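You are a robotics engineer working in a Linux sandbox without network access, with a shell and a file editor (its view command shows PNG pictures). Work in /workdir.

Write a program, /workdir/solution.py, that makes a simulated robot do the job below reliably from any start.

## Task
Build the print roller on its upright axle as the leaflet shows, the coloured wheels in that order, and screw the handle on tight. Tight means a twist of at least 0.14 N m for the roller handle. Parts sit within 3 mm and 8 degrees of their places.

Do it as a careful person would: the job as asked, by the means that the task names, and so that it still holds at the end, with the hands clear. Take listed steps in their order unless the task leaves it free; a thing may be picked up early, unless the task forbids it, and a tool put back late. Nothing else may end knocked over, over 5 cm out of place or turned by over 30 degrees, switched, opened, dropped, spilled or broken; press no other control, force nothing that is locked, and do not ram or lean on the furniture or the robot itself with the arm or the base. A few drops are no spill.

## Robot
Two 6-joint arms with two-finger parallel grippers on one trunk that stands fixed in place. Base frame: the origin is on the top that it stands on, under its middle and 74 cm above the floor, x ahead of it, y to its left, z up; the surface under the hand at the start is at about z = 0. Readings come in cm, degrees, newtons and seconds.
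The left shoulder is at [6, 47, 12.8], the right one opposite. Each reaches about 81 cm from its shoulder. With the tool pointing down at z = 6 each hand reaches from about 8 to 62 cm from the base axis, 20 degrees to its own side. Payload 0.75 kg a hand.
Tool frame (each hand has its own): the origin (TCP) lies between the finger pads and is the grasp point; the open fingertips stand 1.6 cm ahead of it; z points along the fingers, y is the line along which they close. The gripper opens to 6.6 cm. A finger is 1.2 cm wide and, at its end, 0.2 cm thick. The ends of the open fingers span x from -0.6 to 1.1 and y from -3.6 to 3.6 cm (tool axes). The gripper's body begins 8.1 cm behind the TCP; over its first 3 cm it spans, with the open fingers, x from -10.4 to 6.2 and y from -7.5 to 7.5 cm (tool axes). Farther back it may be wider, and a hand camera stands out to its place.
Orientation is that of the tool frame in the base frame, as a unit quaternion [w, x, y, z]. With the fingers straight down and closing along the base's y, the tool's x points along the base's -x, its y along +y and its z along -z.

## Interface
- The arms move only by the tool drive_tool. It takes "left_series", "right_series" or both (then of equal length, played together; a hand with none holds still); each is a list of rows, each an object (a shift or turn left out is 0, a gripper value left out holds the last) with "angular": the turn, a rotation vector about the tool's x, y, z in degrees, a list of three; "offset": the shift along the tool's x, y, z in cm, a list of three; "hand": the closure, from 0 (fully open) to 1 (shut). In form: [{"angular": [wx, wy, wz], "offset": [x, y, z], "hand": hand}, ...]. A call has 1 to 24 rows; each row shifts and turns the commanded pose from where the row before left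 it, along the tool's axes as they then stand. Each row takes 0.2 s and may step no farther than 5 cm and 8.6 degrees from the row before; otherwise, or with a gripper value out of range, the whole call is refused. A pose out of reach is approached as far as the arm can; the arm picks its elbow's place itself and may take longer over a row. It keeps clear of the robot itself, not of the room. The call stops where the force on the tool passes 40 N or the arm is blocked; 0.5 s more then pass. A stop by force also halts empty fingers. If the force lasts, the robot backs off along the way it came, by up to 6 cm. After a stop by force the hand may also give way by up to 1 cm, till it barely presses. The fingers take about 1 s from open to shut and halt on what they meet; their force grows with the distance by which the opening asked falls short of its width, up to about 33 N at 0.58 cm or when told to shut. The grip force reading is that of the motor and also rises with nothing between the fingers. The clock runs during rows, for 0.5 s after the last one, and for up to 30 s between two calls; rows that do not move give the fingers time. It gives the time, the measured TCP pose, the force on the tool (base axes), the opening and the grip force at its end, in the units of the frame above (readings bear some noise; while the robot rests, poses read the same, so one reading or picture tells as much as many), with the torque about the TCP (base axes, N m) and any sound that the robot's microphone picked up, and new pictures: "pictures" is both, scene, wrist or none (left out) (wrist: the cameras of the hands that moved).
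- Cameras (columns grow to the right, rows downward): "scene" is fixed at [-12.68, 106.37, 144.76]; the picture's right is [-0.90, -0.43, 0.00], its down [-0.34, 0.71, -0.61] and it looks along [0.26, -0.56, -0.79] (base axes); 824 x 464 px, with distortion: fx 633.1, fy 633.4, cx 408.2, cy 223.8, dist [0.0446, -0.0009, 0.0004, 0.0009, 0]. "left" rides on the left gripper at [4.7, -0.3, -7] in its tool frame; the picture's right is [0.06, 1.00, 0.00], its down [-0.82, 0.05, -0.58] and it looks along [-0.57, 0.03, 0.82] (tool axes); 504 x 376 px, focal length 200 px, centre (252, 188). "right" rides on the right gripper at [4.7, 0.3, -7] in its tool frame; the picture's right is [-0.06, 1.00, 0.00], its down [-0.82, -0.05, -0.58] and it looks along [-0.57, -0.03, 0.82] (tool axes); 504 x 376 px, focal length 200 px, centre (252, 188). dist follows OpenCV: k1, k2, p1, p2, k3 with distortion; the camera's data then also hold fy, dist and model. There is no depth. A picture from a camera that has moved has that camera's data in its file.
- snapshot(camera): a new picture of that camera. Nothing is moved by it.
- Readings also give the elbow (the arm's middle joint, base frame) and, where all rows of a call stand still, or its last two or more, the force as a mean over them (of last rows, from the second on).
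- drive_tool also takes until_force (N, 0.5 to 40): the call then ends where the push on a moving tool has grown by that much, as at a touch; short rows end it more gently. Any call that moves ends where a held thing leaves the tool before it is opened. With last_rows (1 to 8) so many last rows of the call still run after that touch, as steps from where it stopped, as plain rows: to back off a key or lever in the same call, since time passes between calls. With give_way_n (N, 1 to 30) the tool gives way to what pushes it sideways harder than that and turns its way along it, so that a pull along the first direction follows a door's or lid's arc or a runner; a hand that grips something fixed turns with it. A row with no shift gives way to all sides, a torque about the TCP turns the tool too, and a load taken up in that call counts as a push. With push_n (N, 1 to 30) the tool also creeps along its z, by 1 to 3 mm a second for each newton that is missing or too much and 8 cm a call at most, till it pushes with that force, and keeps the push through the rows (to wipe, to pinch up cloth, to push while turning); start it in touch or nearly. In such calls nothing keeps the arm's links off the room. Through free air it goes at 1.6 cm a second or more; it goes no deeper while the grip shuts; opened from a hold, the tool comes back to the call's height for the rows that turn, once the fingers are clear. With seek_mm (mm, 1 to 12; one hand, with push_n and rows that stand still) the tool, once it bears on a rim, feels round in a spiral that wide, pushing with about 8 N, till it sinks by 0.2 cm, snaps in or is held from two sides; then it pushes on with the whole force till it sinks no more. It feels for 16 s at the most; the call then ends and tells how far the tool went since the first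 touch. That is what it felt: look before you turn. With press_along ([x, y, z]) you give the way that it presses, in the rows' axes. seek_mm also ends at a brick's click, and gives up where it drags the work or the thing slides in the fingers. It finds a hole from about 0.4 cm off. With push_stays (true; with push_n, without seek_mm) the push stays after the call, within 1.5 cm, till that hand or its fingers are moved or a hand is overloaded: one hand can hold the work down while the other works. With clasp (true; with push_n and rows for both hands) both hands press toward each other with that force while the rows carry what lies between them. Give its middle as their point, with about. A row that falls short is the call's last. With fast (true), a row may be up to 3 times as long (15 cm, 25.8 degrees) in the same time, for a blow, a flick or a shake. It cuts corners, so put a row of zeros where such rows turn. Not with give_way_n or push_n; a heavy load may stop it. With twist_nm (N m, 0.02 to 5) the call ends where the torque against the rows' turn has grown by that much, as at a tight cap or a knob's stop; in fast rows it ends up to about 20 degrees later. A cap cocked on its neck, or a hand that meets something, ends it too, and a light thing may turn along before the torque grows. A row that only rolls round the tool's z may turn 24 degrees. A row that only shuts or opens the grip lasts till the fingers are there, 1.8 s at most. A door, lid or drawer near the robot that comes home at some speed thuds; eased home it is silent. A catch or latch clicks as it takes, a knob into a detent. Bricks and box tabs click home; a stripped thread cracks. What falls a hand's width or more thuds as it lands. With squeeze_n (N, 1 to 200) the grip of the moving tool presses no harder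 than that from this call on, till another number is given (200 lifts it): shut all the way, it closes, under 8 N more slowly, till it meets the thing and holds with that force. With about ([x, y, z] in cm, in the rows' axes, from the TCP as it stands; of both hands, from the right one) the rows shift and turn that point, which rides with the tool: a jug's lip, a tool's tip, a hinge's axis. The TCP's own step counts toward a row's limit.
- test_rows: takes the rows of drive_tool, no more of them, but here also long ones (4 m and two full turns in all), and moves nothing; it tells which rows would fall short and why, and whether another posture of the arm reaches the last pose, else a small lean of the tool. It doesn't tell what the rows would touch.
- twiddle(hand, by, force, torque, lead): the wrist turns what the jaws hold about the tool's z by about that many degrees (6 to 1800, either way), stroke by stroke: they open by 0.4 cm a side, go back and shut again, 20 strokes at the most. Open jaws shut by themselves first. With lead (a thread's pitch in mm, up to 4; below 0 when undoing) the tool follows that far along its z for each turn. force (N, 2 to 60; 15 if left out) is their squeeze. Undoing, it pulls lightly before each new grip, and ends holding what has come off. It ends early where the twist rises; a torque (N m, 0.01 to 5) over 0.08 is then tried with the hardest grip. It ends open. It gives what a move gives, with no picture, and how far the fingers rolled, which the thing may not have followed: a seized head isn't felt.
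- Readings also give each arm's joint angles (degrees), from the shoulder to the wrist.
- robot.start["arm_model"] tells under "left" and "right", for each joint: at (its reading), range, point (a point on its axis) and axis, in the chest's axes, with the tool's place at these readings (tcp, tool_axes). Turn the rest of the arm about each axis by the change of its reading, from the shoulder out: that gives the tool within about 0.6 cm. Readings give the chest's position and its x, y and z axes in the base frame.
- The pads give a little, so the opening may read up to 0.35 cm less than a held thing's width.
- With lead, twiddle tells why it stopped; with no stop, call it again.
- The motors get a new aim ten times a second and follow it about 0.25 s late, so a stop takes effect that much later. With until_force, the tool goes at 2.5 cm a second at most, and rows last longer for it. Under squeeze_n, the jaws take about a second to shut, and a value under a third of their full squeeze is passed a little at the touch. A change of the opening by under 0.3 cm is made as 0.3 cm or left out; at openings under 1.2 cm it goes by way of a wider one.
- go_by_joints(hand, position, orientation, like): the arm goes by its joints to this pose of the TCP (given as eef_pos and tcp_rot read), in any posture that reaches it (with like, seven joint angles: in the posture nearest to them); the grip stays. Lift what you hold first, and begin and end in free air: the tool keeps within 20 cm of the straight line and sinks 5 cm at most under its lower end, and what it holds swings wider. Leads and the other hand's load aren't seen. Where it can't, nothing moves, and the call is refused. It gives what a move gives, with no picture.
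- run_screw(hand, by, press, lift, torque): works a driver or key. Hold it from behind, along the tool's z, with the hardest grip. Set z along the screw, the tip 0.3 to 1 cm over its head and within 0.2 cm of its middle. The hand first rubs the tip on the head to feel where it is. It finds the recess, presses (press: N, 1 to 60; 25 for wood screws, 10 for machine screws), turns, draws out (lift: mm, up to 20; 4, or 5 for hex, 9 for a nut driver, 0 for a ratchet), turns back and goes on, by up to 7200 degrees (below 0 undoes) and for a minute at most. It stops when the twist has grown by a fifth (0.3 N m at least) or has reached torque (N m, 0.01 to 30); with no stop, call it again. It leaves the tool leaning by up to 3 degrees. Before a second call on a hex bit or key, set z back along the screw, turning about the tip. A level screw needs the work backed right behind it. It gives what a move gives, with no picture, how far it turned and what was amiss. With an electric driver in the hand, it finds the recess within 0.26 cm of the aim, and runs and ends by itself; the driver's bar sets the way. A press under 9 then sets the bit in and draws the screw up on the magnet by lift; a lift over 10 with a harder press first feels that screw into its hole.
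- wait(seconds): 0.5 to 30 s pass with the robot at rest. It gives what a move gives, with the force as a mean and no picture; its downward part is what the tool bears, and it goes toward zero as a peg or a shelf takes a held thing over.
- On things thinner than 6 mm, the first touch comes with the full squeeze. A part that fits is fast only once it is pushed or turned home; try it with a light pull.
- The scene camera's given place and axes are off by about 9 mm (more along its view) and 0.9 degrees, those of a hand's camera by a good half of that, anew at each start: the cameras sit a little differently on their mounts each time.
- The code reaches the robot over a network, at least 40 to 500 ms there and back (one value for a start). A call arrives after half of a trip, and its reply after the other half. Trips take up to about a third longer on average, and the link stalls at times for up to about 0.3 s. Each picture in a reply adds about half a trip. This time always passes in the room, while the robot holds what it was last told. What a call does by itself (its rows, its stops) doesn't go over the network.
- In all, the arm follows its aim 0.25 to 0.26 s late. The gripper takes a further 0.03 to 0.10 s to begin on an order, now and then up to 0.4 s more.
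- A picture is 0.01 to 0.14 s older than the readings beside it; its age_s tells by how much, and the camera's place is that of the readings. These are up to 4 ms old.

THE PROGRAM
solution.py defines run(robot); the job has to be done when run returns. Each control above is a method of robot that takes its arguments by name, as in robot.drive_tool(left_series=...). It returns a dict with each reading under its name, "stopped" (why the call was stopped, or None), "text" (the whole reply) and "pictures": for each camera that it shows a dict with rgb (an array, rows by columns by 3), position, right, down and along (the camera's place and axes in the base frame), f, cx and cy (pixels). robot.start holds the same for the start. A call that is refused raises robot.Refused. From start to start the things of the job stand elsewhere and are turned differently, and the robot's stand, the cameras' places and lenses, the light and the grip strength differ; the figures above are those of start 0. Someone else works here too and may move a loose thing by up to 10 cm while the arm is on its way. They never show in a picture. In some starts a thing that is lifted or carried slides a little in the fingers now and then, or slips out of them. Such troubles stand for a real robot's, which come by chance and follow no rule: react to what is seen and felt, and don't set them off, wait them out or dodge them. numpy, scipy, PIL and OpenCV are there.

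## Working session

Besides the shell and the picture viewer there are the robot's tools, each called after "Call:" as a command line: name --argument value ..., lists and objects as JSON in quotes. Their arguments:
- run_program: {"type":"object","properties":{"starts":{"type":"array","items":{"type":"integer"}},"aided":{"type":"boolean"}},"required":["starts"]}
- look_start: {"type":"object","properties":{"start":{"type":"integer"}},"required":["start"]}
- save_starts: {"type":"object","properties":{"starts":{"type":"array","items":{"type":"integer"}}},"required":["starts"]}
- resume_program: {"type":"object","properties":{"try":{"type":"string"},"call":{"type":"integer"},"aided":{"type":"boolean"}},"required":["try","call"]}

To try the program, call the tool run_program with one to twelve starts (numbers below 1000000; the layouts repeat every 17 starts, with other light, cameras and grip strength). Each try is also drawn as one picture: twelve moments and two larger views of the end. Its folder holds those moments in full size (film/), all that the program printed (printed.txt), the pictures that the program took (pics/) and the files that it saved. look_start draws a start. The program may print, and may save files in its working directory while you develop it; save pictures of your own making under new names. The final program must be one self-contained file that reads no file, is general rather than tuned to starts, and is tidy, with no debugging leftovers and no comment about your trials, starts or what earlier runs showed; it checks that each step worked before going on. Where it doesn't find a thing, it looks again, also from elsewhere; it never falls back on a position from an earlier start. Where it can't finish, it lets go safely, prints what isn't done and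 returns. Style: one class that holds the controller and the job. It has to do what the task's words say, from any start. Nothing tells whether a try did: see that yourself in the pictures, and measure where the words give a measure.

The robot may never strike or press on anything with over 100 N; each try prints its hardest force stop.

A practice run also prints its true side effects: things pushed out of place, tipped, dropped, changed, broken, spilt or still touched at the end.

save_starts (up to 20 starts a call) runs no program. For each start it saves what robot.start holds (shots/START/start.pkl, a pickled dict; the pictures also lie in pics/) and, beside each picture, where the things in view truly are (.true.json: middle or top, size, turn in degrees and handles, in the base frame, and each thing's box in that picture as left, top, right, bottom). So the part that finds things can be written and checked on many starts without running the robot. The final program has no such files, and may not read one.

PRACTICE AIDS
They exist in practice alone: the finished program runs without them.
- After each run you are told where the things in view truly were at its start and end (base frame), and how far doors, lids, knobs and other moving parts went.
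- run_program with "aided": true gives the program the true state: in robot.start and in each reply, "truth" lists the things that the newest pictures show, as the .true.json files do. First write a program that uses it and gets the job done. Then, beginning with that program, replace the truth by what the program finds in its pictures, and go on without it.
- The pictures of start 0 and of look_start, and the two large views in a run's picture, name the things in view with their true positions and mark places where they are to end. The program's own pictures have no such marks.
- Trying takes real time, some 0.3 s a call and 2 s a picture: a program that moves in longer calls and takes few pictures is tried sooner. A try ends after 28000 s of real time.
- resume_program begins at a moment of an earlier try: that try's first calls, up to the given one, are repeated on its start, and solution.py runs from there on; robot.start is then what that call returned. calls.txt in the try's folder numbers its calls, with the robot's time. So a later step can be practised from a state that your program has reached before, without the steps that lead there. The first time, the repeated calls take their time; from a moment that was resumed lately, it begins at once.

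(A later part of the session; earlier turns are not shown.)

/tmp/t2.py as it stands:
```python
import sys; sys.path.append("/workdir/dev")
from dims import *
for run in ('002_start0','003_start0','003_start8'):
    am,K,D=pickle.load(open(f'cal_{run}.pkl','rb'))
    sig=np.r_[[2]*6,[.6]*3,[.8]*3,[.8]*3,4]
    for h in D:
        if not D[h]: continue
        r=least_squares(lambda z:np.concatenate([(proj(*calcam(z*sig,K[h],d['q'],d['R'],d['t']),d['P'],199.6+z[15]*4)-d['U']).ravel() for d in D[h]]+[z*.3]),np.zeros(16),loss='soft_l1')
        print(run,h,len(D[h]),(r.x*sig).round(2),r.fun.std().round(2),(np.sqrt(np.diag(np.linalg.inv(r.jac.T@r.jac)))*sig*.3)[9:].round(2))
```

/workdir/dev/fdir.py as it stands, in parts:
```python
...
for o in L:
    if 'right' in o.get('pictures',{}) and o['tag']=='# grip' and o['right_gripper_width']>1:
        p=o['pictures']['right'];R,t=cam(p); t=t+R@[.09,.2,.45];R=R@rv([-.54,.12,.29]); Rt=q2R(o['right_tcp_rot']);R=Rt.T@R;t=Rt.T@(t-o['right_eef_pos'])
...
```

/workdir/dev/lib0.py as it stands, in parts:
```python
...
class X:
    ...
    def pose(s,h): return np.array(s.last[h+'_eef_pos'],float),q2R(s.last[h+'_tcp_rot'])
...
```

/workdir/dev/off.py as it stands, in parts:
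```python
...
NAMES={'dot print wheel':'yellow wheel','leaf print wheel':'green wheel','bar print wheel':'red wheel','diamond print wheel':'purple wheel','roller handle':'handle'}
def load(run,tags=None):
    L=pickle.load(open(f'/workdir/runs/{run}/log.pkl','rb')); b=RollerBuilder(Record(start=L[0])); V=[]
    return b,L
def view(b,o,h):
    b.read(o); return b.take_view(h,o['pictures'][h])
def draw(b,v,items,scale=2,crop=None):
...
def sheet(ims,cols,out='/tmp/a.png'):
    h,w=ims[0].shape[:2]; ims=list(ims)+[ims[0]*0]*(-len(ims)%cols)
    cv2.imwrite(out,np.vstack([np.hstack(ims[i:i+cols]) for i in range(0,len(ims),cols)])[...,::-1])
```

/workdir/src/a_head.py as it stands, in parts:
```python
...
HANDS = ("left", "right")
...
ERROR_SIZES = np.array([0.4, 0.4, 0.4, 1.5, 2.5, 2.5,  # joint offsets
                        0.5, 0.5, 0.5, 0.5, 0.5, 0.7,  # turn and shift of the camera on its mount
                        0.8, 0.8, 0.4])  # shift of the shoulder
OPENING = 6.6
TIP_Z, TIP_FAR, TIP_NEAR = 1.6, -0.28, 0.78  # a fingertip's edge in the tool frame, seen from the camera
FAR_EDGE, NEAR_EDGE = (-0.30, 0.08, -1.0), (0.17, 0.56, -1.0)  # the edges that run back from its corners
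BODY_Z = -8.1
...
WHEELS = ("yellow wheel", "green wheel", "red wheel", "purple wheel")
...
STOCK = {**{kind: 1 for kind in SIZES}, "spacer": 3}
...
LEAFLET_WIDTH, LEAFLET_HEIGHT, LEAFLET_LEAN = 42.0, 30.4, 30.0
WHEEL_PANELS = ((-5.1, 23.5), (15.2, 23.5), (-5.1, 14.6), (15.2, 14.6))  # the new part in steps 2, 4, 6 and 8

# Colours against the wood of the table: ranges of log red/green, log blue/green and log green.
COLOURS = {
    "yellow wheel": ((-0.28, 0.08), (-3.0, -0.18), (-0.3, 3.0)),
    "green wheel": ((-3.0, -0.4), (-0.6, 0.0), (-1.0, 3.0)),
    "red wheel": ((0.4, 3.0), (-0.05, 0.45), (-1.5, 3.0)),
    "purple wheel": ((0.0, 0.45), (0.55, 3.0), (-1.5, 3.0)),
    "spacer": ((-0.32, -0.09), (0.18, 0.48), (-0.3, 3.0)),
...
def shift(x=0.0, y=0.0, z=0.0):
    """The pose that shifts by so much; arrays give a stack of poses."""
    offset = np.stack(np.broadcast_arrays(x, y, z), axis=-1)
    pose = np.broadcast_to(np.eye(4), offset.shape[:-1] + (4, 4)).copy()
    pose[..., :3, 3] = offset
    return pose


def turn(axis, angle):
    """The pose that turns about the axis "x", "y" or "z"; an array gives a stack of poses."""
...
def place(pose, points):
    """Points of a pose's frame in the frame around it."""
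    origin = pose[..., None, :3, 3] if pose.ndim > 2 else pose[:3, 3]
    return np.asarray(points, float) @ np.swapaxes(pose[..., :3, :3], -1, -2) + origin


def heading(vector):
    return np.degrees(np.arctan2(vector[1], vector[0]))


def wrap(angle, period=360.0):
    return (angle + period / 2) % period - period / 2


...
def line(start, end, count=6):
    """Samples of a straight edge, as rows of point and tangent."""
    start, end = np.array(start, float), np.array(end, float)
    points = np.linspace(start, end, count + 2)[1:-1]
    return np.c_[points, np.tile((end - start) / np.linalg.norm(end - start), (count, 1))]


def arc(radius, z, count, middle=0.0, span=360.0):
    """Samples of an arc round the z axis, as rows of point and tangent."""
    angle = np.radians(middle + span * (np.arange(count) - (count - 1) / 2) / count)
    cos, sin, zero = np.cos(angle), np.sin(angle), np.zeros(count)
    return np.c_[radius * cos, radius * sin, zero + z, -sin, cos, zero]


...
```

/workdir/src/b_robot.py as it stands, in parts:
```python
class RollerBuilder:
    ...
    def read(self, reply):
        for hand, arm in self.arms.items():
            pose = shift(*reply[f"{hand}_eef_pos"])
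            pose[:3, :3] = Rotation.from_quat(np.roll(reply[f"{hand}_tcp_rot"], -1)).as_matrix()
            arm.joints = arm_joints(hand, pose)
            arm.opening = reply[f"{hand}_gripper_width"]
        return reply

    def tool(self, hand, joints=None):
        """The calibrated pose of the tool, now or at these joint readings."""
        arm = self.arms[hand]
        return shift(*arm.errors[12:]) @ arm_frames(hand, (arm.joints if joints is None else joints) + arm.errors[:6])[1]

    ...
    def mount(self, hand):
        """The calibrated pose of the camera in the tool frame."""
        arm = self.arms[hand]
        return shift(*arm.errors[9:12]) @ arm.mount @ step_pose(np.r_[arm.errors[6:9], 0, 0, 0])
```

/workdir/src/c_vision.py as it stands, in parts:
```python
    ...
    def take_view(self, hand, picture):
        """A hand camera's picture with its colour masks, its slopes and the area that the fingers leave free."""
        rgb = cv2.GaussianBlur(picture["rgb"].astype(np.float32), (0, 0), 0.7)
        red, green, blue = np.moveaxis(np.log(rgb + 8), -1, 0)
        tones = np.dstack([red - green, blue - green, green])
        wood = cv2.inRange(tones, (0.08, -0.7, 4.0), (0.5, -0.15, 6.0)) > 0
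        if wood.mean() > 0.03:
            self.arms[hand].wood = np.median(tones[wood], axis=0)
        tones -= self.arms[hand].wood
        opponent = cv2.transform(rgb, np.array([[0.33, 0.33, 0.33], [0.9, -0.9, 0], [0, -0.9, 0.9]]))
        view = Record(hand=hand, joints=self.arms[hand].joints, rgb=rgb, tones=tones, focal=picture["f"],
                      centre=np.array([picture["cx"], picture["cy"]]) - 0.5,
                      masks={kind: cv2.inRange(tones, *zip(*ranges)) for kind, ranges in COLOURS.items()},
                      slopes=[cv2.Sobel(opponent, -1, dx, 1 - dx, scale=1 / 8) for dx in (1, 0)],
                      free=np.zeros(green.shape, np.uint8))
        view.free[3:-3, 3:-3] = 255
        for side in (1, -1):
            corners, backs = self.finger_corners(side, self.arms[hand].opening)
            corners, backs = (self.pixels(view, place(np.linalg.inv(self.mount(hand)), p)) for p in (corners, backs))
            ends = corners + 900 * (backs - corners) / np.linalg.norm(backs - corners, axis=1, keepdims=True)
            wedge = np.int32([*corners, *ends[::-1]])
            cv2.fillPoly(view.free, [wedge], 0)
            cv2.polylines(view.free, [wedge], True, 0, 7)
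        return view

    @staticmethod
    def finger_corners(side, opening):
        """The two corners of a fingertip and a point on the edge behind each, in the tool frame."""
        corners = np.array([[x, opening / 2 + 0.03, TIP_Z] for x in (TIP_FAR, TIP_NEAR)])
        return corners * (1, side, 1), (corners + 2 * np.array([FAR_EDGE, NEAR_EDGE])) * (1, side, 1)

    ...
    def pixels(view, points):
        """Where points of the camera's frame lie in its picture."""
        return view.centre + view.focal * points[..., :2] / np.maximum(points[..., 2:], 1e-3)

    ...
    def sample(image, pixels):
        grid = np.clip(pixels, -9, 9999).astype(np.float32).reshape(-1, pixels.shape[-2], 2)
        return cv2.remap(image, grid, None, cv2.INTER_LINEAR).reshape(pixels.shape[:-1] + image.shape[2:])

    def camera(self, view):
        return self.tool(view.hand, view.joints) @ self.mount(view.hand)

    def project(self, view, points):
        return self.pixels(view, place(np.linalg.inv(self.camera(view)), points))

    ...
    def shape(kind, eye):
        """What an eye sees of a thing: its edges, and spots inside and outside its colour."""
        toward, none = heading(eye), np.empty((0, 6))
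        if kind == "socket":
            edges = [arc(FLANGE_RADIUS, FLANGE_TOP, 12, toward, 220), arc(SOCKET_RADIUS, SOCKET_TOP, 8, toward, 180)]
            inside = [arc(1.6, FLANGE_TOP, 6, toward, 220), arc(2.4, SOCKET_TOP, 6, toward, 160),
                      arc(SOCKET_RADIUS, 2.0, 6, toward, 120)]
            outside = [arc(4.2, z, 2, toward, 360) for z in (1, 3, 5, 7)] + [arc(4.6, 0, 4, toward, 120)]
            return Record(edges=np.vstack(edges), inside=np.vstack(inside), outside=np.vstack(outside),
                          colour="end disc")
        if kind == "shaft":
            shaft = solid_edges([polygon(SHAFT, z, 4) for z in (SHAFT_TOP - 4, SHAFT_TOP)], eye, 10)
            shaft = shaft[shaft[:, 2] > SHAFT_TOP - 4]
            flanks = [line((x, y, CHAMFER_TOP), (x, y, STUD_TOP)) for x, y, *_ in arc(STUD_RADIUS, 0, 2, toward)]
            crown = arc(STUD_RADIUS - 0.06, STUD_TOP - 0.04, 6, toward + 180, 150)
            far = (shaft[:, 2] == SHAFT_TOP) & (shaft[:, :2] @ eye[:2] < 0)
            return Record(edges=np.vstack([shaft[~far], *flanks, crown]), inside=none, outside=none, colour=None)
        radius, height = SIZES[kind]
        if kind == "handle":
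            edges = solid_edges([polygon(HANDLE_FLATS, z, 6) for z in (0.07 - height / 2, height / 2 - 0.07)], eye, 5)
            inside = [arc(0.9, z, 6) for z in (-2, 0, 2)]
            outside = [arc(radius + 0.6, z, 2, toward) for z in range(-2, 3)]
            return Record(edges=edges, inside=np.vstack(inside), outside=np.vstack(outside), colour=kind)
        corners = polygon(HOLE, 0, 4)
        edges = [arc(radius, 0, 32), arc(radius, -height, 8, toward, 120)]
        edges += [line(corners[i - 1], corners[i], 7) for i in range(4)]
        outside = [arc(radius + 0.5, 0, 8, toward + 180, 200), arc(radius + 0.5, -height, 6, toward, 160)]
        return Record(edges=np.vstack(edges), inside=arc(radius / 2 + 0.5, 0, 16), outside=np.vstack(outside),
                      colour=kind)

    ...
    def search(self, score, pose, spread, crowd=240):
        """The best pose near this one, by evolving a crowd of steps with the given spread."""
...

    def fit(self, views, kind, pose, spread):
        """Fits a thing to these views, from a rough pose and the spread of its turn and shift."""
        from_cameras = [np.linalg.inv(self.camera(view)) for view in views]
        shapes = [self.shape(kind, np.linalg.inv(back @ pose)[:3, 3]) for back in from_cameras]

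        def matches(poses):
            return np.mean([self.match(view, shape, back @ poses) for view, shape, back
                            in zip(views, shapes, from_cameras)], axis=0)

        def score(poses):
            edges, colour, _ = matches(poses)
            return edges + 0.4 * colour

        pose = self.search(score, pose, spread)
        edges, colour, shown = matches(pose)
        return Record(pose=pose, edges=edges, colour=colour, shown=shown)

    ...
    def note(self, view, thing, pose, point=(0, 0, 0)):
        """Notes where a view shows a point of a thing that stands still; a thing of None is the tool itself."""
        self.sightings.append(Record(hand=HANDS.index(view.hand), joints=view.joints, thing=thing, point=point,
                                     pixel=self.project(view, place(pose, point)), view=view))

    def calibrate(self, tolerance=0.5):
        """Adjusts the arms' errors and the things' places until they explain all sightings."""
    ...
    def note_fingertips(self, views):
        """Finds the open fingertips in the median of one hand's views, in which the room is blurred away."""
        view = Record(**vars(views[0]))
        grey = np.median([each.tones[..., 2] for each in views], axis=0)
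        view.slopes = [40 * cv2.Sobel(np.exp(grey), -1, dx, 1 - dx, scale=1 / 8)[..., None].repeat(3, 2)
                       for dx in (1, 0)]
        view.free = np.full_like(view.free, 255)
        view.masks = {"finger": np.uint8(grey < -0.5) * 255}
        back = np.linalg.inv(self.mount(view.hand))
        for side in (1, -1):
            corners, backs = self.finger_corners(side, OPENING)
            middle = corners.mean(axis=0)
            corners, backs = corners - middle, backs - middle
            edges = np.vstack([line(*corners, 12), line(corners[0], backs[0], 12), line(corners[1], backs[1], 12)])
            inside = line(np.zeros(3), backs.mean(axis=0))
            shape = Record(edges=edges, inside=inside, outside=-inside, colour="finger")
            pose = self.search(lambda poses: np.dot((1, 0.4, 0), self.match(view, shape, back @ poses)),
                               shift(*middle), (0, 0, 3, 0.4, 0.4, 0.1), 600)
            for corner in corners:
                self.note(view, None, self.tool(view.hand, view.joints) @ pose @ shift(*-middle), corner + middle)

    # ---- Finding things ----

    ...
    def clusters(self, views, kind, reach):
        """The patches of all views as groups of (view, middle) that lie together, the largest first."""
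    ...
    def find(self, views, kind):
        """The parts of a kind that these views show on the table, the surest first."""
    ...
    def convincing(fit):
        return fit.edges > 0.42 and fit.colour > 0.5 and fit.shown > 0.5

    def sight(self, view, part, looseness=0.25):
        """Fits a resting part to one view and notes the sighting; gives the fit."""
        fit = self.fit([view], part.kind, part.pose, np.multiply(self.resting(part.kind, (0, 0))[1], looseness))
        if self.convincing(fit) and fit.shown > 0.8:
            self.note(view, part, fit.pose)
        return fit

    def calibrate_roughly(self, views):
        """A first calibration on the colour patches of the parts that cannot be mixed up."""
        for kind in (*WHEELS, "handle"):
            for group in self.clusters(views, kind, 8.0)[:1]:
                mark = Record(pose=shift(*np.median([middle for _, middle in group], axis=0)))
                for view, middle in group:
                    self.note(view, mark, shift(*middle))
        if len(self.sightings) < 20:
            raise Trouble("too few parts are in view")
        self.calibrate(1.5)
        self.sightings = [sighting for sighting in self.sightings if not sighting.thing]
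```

View /tmp/a.png

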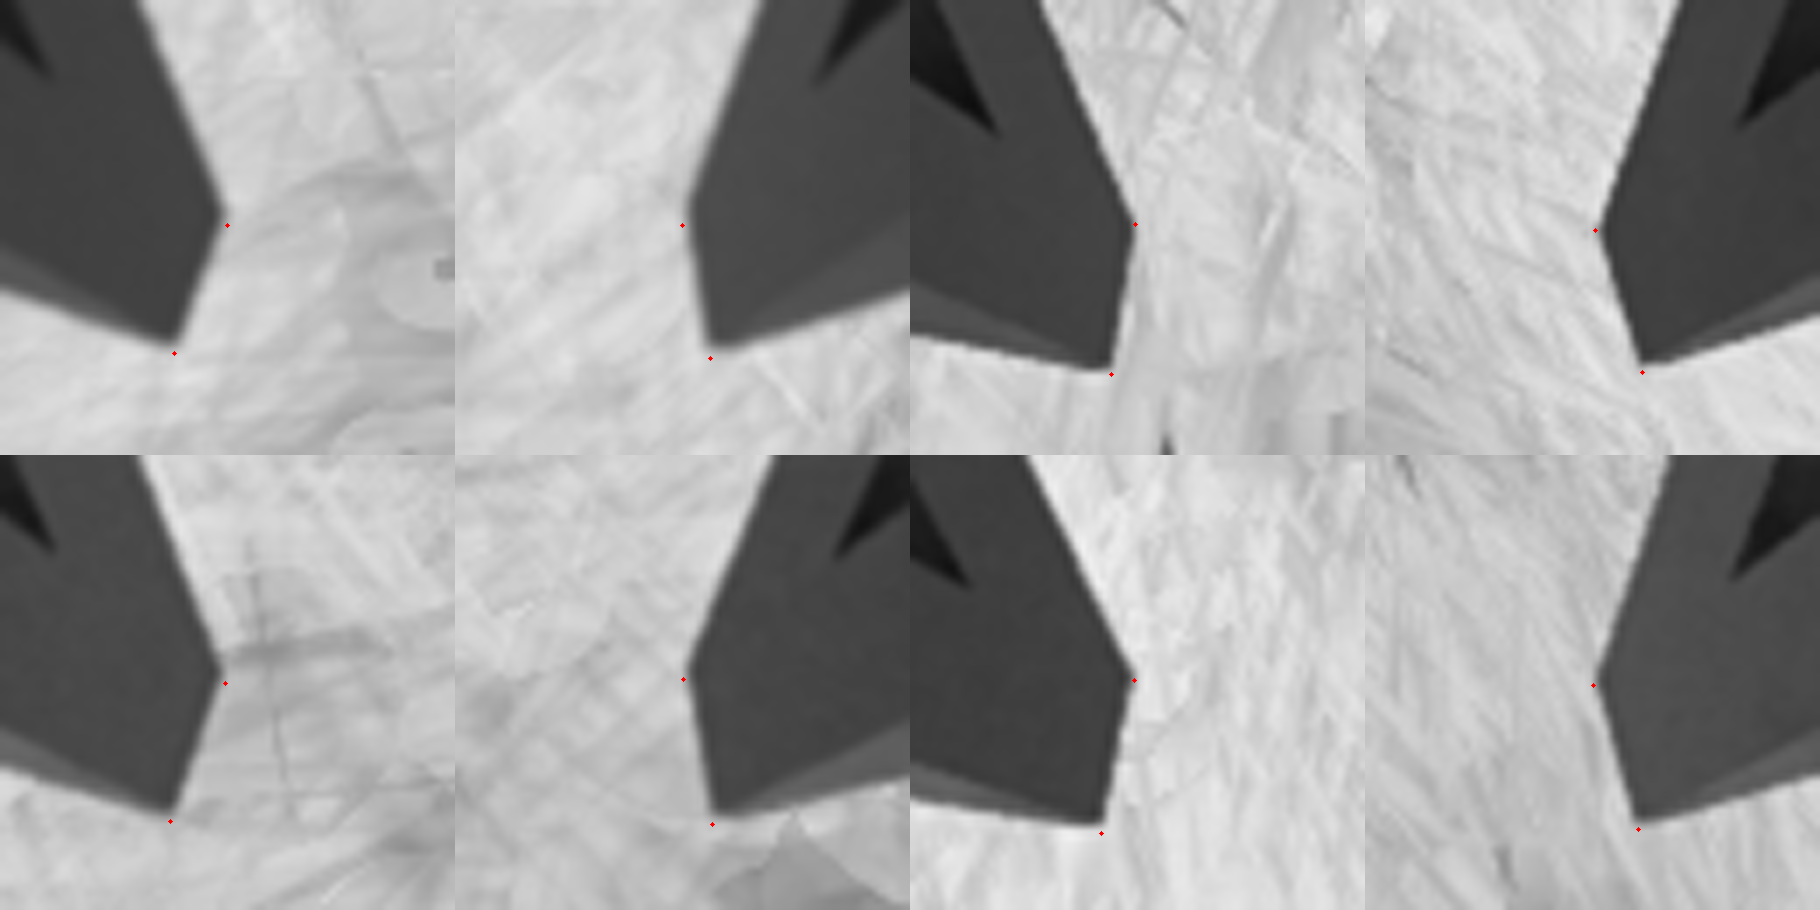

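```bash
cd /workdir/dev; sed -i "s/'002_start0',//" /tmp/t2.py; python3 /tmp/t2.py
cat > /tmp/t.py <<'E'
exec(open('/workdir/dev/off.py').read())
from scipy.optimize import minimize
D=[]
for run in ('003_start0','003_start8'):
    b,L=load(run); T=L[0]['truth']
    V=[view(b,o,h) for o in L if o['tag'] in('view',) for h in o.get('pictures',{})]
    for h in HANDS: b.note_fingertips([v for v in V if v.hand==h])
    b.calibrate_roughly(V); keep=b.sightings; b.sightings=[]
    V=[view(b,o,h) for o in L if o['tag'] in('view',) for h in o.get('pictures',{})]
    for h in HANDS: b.note_fingertips([v for v in V if v.hand==h])
    b.sightings=b.sightings[1::2]
    for kind in STOCK: b.parts+=b.find(V,kind)[:STOCK[kind]]
    for p in b.parts:
        for v in p.views: b.sight(v,p)
    m=b.calibrate(); print(len(m),np.percentile(m,[50,90,100]),m[:4])
    for h in HANDS:
        print(b.arms[h].errors)
        g=np.median([np.exp(v.tones[...,2]) for v in V if v.hand==h],axis=0)
        D.append((g,np.linalg.inv(b.mount(h)),6.6,V[0]))
    if run=='003_start0':
        for o in pickle.load(open('/workdir/runs/004_start0/log.pkl','rb')):
            if o['tag']=='# grip':
                v=view(b,o,'right'); D.append((np.exp(v.tones[...,2]),np.linalg.inv(b.mount('right')),o['right_gripper_width'],v))
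    pickle.dump({h:b.arms[h].errors for h in HANDS},open(f'/workdir/dev/err_{run}.pkl','wb'))
    V=V[:1]
def pts(x,w,side,e,t):
    far=np.array([x[0],w/2+x[1],1.6]); near=np.array([x[2],w/2+x[3],1.6])
    P={0:far+t*[x[4],x[5],-1],1:near+t*[x[6],x[7],-1],2:far+(near-far)*t/t.max()*.9}[e]; return P*[1,side,1]
for tmax in (2,4.5):
  def cost(x,each=False):
    c=[]
    for g,back,w,v in D:
        if w<1: continue
        mag=np.hypot(cv2.Sobel(g,-1,1,0),cv2.Sobel(g,-1,0,1))
        for side in (1,-1):
            for e in range(3):
                uv=b.pixels(v,place(back,pts(x,w,side,e,np.linspace(.2,tmax,20)[:,None]))); c.append(b.sample(mag,uv).mean())
    return np.reshape(c,(-1,2,3)).mean(1) if each else -np.mean(c)
  x=np.array([-.28,.03,.78,.03,-.3,.08,.17,.56])
  for i in range(2): x=minimize(cost,x,method='Nelder-Mead',options=dict(initial_simplex=np.r_[[x],x+np.eye(8)*.05],maxfev=700)).x
  print(tmax,x.round(3).tolist(),cost(x)); print(cost(x,True).T)
ims=[]
for g,back,w,v in D[1:7]:
    im=cv2.cvtColor(np.uint8(np.clip(g*160,0,255)),cv2.COLOR_GRAY2RGB)
    for side in (1,-1):
        for e in range(3):
            for p in b.pixels(v,place(back,pts(x,w,side,e,np.linspace(0,7,20)[:,None]))): cv2.circle(im,tuple(np.int32(p.round()).tolist()),1,(255,0,0),-1)
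    ims.append(im[::-1,::-1])
sheet(ims,3)
E
python3 /tmp/t.py
```

```text
003_start0 left 27 [-0.38  0.23 -0.07  1.13  3.7   0.58  0.21  0.29  0.16 -0.69 -0.55  0.9   1.31  0.16  0.06 -0.09] 0.25 [0.05 0.04 0.06 0.03 0.02 0.07 0.45]
003_start0 right 29 [ 0.2  -0.    0.16 -0.64  0.66  1.44 -0.64  0.09  0.33  0.11  0.12  0.36  0.26  0.12  0.18  0.39] 0.22 [0.05 0.04 0.05 0.04 0.03 0.1  0.29]
003_start8 left 30 [-0.16 -0.12  0.3   0.55 -0.8  -2.64 -0.62 -0.38  0.14 -0.31 -0.12  1.19 -0.16  0.06  0.06 -0.85] 0.26 [0.05 0.03 0.05 0.02 0.02 0.06 0.35]
003_start8 right 30 [-0.27  0.24 -0.05  0.76 -0.81  1.46 -0.02  0.19  0.33 -0.37  0.31  0.82 -0.32 -0.06  0.21 -0.31] 0.24 [0.05 0.04 0.05 0.03 0.03 0.07 0.31]
220 [0.19 0.43 0.94] [0.22 0.23 0.03 0.14]
[ 0.22  0.06  0.08 -1.05  3.57 -0.82  0.34  0.21  0.37 -0.19 -0.64  1.07  0.6   0.   -0.02]
[ 0.01 -0.19  0.11 -0.64  0.73  1.4  -0.42  0.09  0.34 -0.4   0.06  0.15 -0.6  -0.   -0.3 ]
205 [0.18 0.43 0.79] [0.29 0.23 0.11 0.15]
[ 0.21  0.04  0.33 -0.57 -0.93  2.96 -0.48 -0.26 -0.17 -0.56 -0.25  0.94  0.03  0.04  0.14]
[-0.2   0.15  0.1   0.75 -0.98  1.64  0.09  0.33  0.15 -0.72 -0.52  0.37 -0.03 -0.04  0.01]
2 [-0.253, 0.013, 0.784, 0.024, -0.314, 0.076, 0.168, 0.553] -2.24166
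[[1.77 2.57 2.41 2.27 2.28 2.4  2.28 2.11 2.36]
 [1.7  2.32 2.32 2.36 2.47 2.4  2.31 1.65 2.  ]
 [1.8  2.51 2.51 2.41 2.33 2.24 2.42 2.04 2.29]]
4.5 [-0.247, 0.011, 0.784, 0.026, -0.348, 0.092, 0.189, 0.474] -2.2540462
[[1.79 2.44 2.51 2.49 2.51 2.33 2.53 2.02 2.22]
 [1.58 2.3  2.36 2.4  2.5  2.49 2.34 1.64 1.91]
 [1.8  2.5  2.5  2.41 2.33 2.26 2.41 2.03 2.27]]
```

View /tmp/a.png

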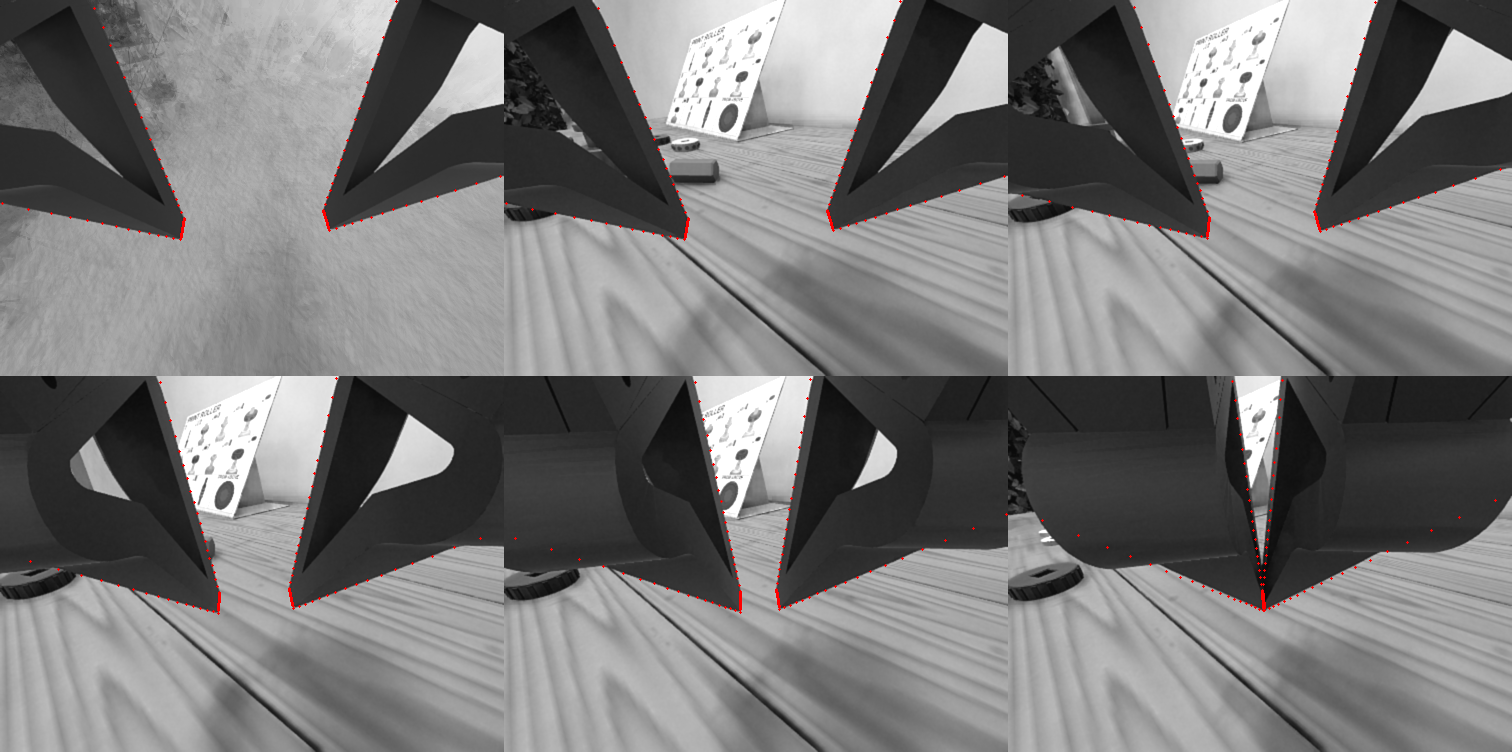

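```bash
cd /workdir; python3 - <<'E'
s=open('src/a_head.py').read()
s=s.replace("1.6, -0.28, 0.78","1.6, -0.25, 0.78").replace("(-0.30, 0.08, -1.0), (0.17, 0.56, -1.0)","(-0.32, 0.08, -1.0), (0.17, 0.54, -1.0)")
s=s.replace("0.5, 0.5, 0.5, 0.5, 0.5, 0.7,","0.5, 0.5, 0.5, 0.7, 0.7, 0.7,")
s=s.replace('''WHEEL_PANELS = ((-5.1, 23.5), (15.2, 23.5), (-5.1, 14.6), (15.2, 14.6))  # the new part in steps 2, 4, 6 and 8
''','''WHEEL_PANELS = ((-5.1, 23.5), (15.2, 23.5), (-5.1, 14.6), (15.2, 14.6))  # the new part in steps 2, 4, 6 and 8
TOP_VIEW_PANEL = (15.2, 4.8)
PRINTED_HUES = {"yellow wheel": 40, "green wheel": 115, "red wheel": 0, "purple wheel": 280}
''')
open('src/a_head.py','w').write(s)
s=open('src/c_vision.py').read()
a=s.index("        view = Record(hand=hand"); b=s.index("    @staticmethod\n    def finger_corners")
s=s[:a]+'''        view = Record(hand=hand, joints=self.arms[hand].joints, opening=self.arms[hand].opening, rgb=rgb, tones=tones,
                      focal=picture["f"], centre=np.array([picture["cx"], picture["cy"]]) - 0.5,
                      masks={kind: cv2.inRange(tones, *zip(*ranges)) for kind, ranges in COLOURS.items()},
                      slopes=[cv2.Sobel(opponent, -1, dx, 1 - dx, scale=1 / 8) for dx in (1, 0)])
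        self.mask_fingers(view)
        return view

    def mask_fingers(self, view):
        view.free = np.zeros(view.rgb.shape[:2], np.uint8)
        view.free[3:-3, 3:-3] = 255
        to_camera = np.linalg.inv(self.mount(view.hand))
        for side in (1, -1):
            corners, backs = (self.pixels(view, place(to_camera, p)) for p in self.finger_corners(side, view.opening))
            ends = corners + 900 * (backs - corners) / np.linalg.norm(backs - corners, axis=1, keepdims=True)
            wedge = np.int32([*corners, *ends[::-1]])
            cv2.fillPoly(view.free, [wedge], 0)
            cv2.polylines(view.free, [wedge], True, 0, 5)

'''+s[b:]
s=s.replace("opening / 2 + 0.03","opening / 2 + 0.02")
s=s.replace('''        if kind == "socket":
''','''        if kind == "leaflet":
            lean, half = turn("x", 90 - LEAFLET_LEAN), LEAFLET_WIDTH / 2
            corners = place(lean, [(-half, LEAFLET_HEIGHT, 0), (-half, 0, 0), (half, 0, 0), (half, LEAFLET_HEIGHT, 0)])
            margin = [(x, y, 0) for x in (-19, -11.5, -8.5, -1.5, 1.5, 8.5, 19.7) for y in (1.6, 10.5)]
            drawn = [(x, y, 0) for x, y in WHEEL_PANELS] + list(arc(1.8, 0, 6)[:, :3] + (*TOP_VIEW_PANEL, 0))
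            table = [(x, -1.5, 0) for x in (-18, -6, 6, 18)] + [(x * (half + 1.5), 0.5, 0) for x in (-1, -1, 1, 1)]
            return Record(edges=np.vstack([line(a, b, 12) for a, b in zip(corners, corners[1:])]), colour="spacer",
                          inside=place(lean, margin), outside=np.r_[place(lean, drawn), table])
        if kind == "socket":
''')
s=s.replace("def fit(self, views, kind, pose, spread):","def fit(self, views, kind, pose, spread, crowd=240):").replace("pose = self.search(score, pose, spread)","pose = self.search(score, pose, spread, crowd)")
a=s.index("            for corner in corners:\n                self.note(view, None"); b=s.index("    # ---- Finding things")
s=s[:a]+'''            self.note(view, None, self.tool(view.hand, view.joints) @ pose @ shift(*-middle), corners[1] + middle)

'''+s[b:]
s=s.replace("return fit.edges > 0.42 and fit.colour > 0.5 and fit.shown > 0.5","return fit.edges > 0.48 and fit.colour > 0.62 and fit.shown > 0.5")
a=s.index("    def calibrate_roughly")
s=s[:a]+'''    def calibrate_roughly(self, views):
        """A first calibration on the fingertips and on the colour patches of the parts that cannot be mixed up."""
        for _ in range(2):
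            self.sightings = []
            for hand in HANDS:
                self.note_fingertips([view for view in views if view.hand == hand])
            self.calibrate()
        for view in views:
            self.mask_fingers(view)
        for kind in (*WHEELS, "handle"):
            for group in self.clusters(views, kind, 8.0)[:1]:
                mark = Record(pose=shift(*np.median([middle for _, middle in group], axis=0)))
                for view, middle in group:
                    self.note(view, mark, shift(*middle))
        self.calibrate(1.5)
        self.sightings = [sighting for sighting in self.sightings if not sighting.thing]

    def showing(self, views, points):
        """The views that show these points, the nearest first."""
        shown = [view for view in views if self.sample(view.free, self.project(view, points)).mean() > 170]
        return sorted(shown, key=lambda view: np.linalg.norm(self.camera(view)[:3, 3] - np.mean(points, axis=0)))

    def find_axle(self, views):
        """The axle, found as the tall brown socket that all views agree on, or None."""
        grid = np.array(list(product(range(5, 60), range(-45, 46), (1.5, 3.0, 6.3, 7.2)))).reshape(-1, 4, 3)
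        pixels = [self.project(view, grid) for view in views]
        free = [self.sample(view.free, uv) / 255 for view, uv in zip(views, pixels)]
        brown = [self.sample(view.masks["end disc"], uv) / 255 for view, uv in zip(views, pixels)]
        column = grid[np.argmax(np.multiply(free, brown).sum(axis=(0, 2)) / (np.sum(free, axis=(0, 2)) + 8))]
        showing = self.showing(views, column)[:5]
        if len(showing) > 1:
            fit = self.fit(showing, "socket", shift(*column[0, :2]), (0, 0, 0, 1.2, 1.2, 0))
            if fit.edges > 0.35 and fit.colour > 0.35:
                return Record(pose=fit.pose, fit=fit)
        return None

    def find_leaflet(self, views):
        """The leaflet's place and the order of the wheels on it, or None."""
        fit = self.fit(views, "leaflet", shift(55) @ turn("z", -90), (0, 0, 15, 25, 12, 0), 4000)
        board = fit.pose @ turn("x", 90 - LEAFLET_LEAN)
        showing = self.showing(views, place(board, [(x, y, 0) for x in (-20, 0, 20) for y in (1, 15)]))
        if showing:
            fit = self.fit(showing, "leaflet", fit.pose, (0, 0, 2, 1.5, 1, 0))
            board = fit.pose @ turn("x", 90 - LEAFLET_LEAN)
        patch = np.array(list(product(np.linspace(-2, 2, 9), np.linspace(-1, 1, 5), [0])))
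        votes = np.zeros((4, 4))
        for (panel, spot), view in product(enumerate(WHEEL_PANELS), views):
            pixels = self.project(view, place(board, patch + (*spot, 0)))
            hue, saturation, _ = cv2.cvtColor(self.sample(view.rgb, pixels)[None] / 255, cv2.COLOR_RGB2HSV)[0].T
            vivid = (saturation > 0.4) & (self.sample(view.free, pixels) > 0)
            votes[panel] += [np.mean(vivid & (abs(wrap(hue - PRINTED_HUES[wheel])) < 19)) for wheel in WHEELS]
        order = list(max(permutations(range(4)), key=lambda order: votes[range(4), order].sum()))
        if fit.colour < 0.4 or list(votes.argmax(axis=1)) != order or votes.max(axis=1).min() < 0.3:
            return None
        return Record(pose=fit.pose, wheels=[WHEELS[number] for number in order], fit=fit, votes=votes)
'''
open('src/c_vision.py','w').write(s)
E
cat > /tmp/t.py <<'E'
exec(open('/workdir/dev/off.py').read())
ims=[]
for run in ('003_start0','003_start8'):
    b,L=load(run); T=L[0]['truth']; t0=time.time()
    V=[view(b,o,h) for o in L if o['tag']=='view' for h in o.get('pictures',{})][::3]
    b.calibrate_roughly(V)
    for kind in STOCK: b.parts+=b.find(V,kind)[:STOCK[kind]]
    for p in b.parts:
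        for v in p.views: b.sight(v,p)
    m=b.calibrate(); print(len(m),np.percentile(m,[50,90,100]),m[:4],time.time()-t0)
    off=np.mean([p.pose[:2,3]-min((t for t in T if NAMES.get(t['name'],t['name'])==p.kind),key=lambda t:np.linalg.norm(t['centre']-p.pose[:3,3]))['centre'][:2] for p in b.parts],axis=0)
    ax=b.find_axle(V); print(ax.pose[:2,3]-off,T[-2]['centre'],ax.fit.edges,ax.fit.colour,time.time()-t0)
    lf=b.find_leaflet(V); print(place(lf.pose,[0,9.65,0])[:2]-off,heading(lf.pose[:,0]),T[-1]['centre'],T[-1]['yaw'],lf.fit.edges,lf.fit.colour,lf.wheels,lf.votes,time.time()-t0)
    A=[view(b,o,h) for o in L if o['tag']=='axle' for h in o.get('pictures',{})]
    f=b.fit(A[::3],'shaft',ax.pose,(0,0,30,.2,.2,0)); print('all',f.pose[:2,3]-off,heading(f.pose[:,0]),f.edges)
    for v in A:
        g=b.fit([v],'shaft',f.pose,(0,0,6,.15,.15,0)); print(v.hand,b.camera(v)[:3,3]-g.pose[:3,3],g.pose[:2,3]-off,heading(g.pose[:,0]).round(1),g.edges.round(2),g.shown)
        ims.append(draw(b,v,[('shaft',g.pose)],3,280))
sheet(ims,7)
E
python3 /tmp/t.py
```

```text
79 [0.16 0.35 0.4 ] [0.09 0.04 0.03 0.06] 9.541703224182129
[30.94  3.08] [31.0, 3.0, 9.6] 0.5434786468393484 0.8021224630202959 9.691827774047852
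[66.21 20.78] -96.99172651555746 [66.2, 20.8, 13.3] -97.0 0.7023454991674094 0.9333333333333332 ['yellow wheel', 'green wheel', 'red wheel', 'purple wheel'] [[2.31 0.   0.   0.  ]
 [0.   0.64 0.   0.  ]
 [0.   0.   3.44 0.  ]
 [0.   0.   0.   0.64]] 10.807636976242065
all [30.95  2.96] 0.8842984702891473 0.5359002814823507
left [-2.56  6.64 26.88] [30.96  3.01] 2.6 0.53 1.0
left [-2.43  6.43 24.77] [30.95  2.99] 1.4 0.56 1.0
left [-4.78  3.91 24.72] [30.97  3.01] -2.2 0.43 1.0
left [ 0.95  7.34 24.91] [30.88  3.  ] -1.6 0.62 1.0
left [-3.07  7.99 24.88] [30.95  3.01] 2.1 0.56 1.0
left [-2.44  6.82 28.35] [30.94  3.  ] -0.8 0.49 1.0
left [-2.59  6.27 21.57] [30.95  3.01] 0.5 0.55 1.0
right [-3.09 -5.86 25.9 ] [30.94  2.93] 0.1 0.64 1.0
right [-3.14 -5.92 23.44] [30.96  2.91] -0.6 0.64 1.0
right [-0.09 -7.26 25.47] [30.98  2.88] -0.4 0.67 1.0
right [-5.87 -3.9  25.52] [30.92  2.95] -0.0 0.58 1.0
right [-4.28 -7.94 25.05] [30.96  2.95] -0.7 0.64 1.0
right [-3.6  -6.55 22.1 ] [30.93  2.9 ] -0.5 0.57 0.9912918108419838
74 [0.15 0.36 0.44] [0.07 0.05 0.1  0.09] 9.00199818611145
[26.03  3.03] [26.0, 3.0, 9.6] 0.48743155358347695 0.8084782090974041 9.119056463241577
[55.68 28.69] -81.68846461694405 [55.7, 28.6, 13.3] -82.0 0.5758916605473873 0.9090474427787032 ['yellow wheel', 'green wheel', 'red wheel', 'purple wheel'] [[0.89 0.   0.   0.  ]
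 [0.   0.31 0.   0.  ]
 [0.   0.   1.8  0.  ]
 [0.   0.   0.   0.73]] 10.138705968856812
all [26.09  2.95] 1.0751439899867936 0.5863278607781311
left [-2.17 10.41 26.74] [26.11  2.93] 4.9 0.55 1.0
left [-2.03 10.26 24.87] [26.04  2.9 ] -0.5 0.59 1.0
left [-4.86  8.29 24.76] [26.06  2.94] 0.9 0.58 1.0
left [ 1.35 10.9  24.8 ] [26.07  2.9 ] -1.8 0.64 1.0
left [-2.55 12.02 25.13] [26.12  2.97] 6.2 0.61 1.0
left [-2.18 10.9  27.66] [26.04  2.91] -0.3 0.56 1.0
left [-2.13 10.45 22.32] [26.11  2.95] 5.6 0.63 1.0
right [-2.69 -5.78 25.89] [26.14  2.96] 0.1 0.58 1.0
right [-2.7  -5.91 23.62] [26.14  3.  ] 0.8 0.63 1.0
right [ 0.81 -6.76 25.52] [26.08  2.98] 1.6 0.62 1.0
right [-5.51 -4.3  25.38] [26.14  2.96] -0.5 0.56 1.0
right [-3.51 -7.82 25.04] [26.18  2.99] 0.8 0.61 1.0
right [-2.94 -6.47 28.29] [26.17  2.99] -0.1 0.59 1.0
right [-2.85 -6.69 22.22] [26.14  2.98] 1.3 0.58 0.9705882352941176
```

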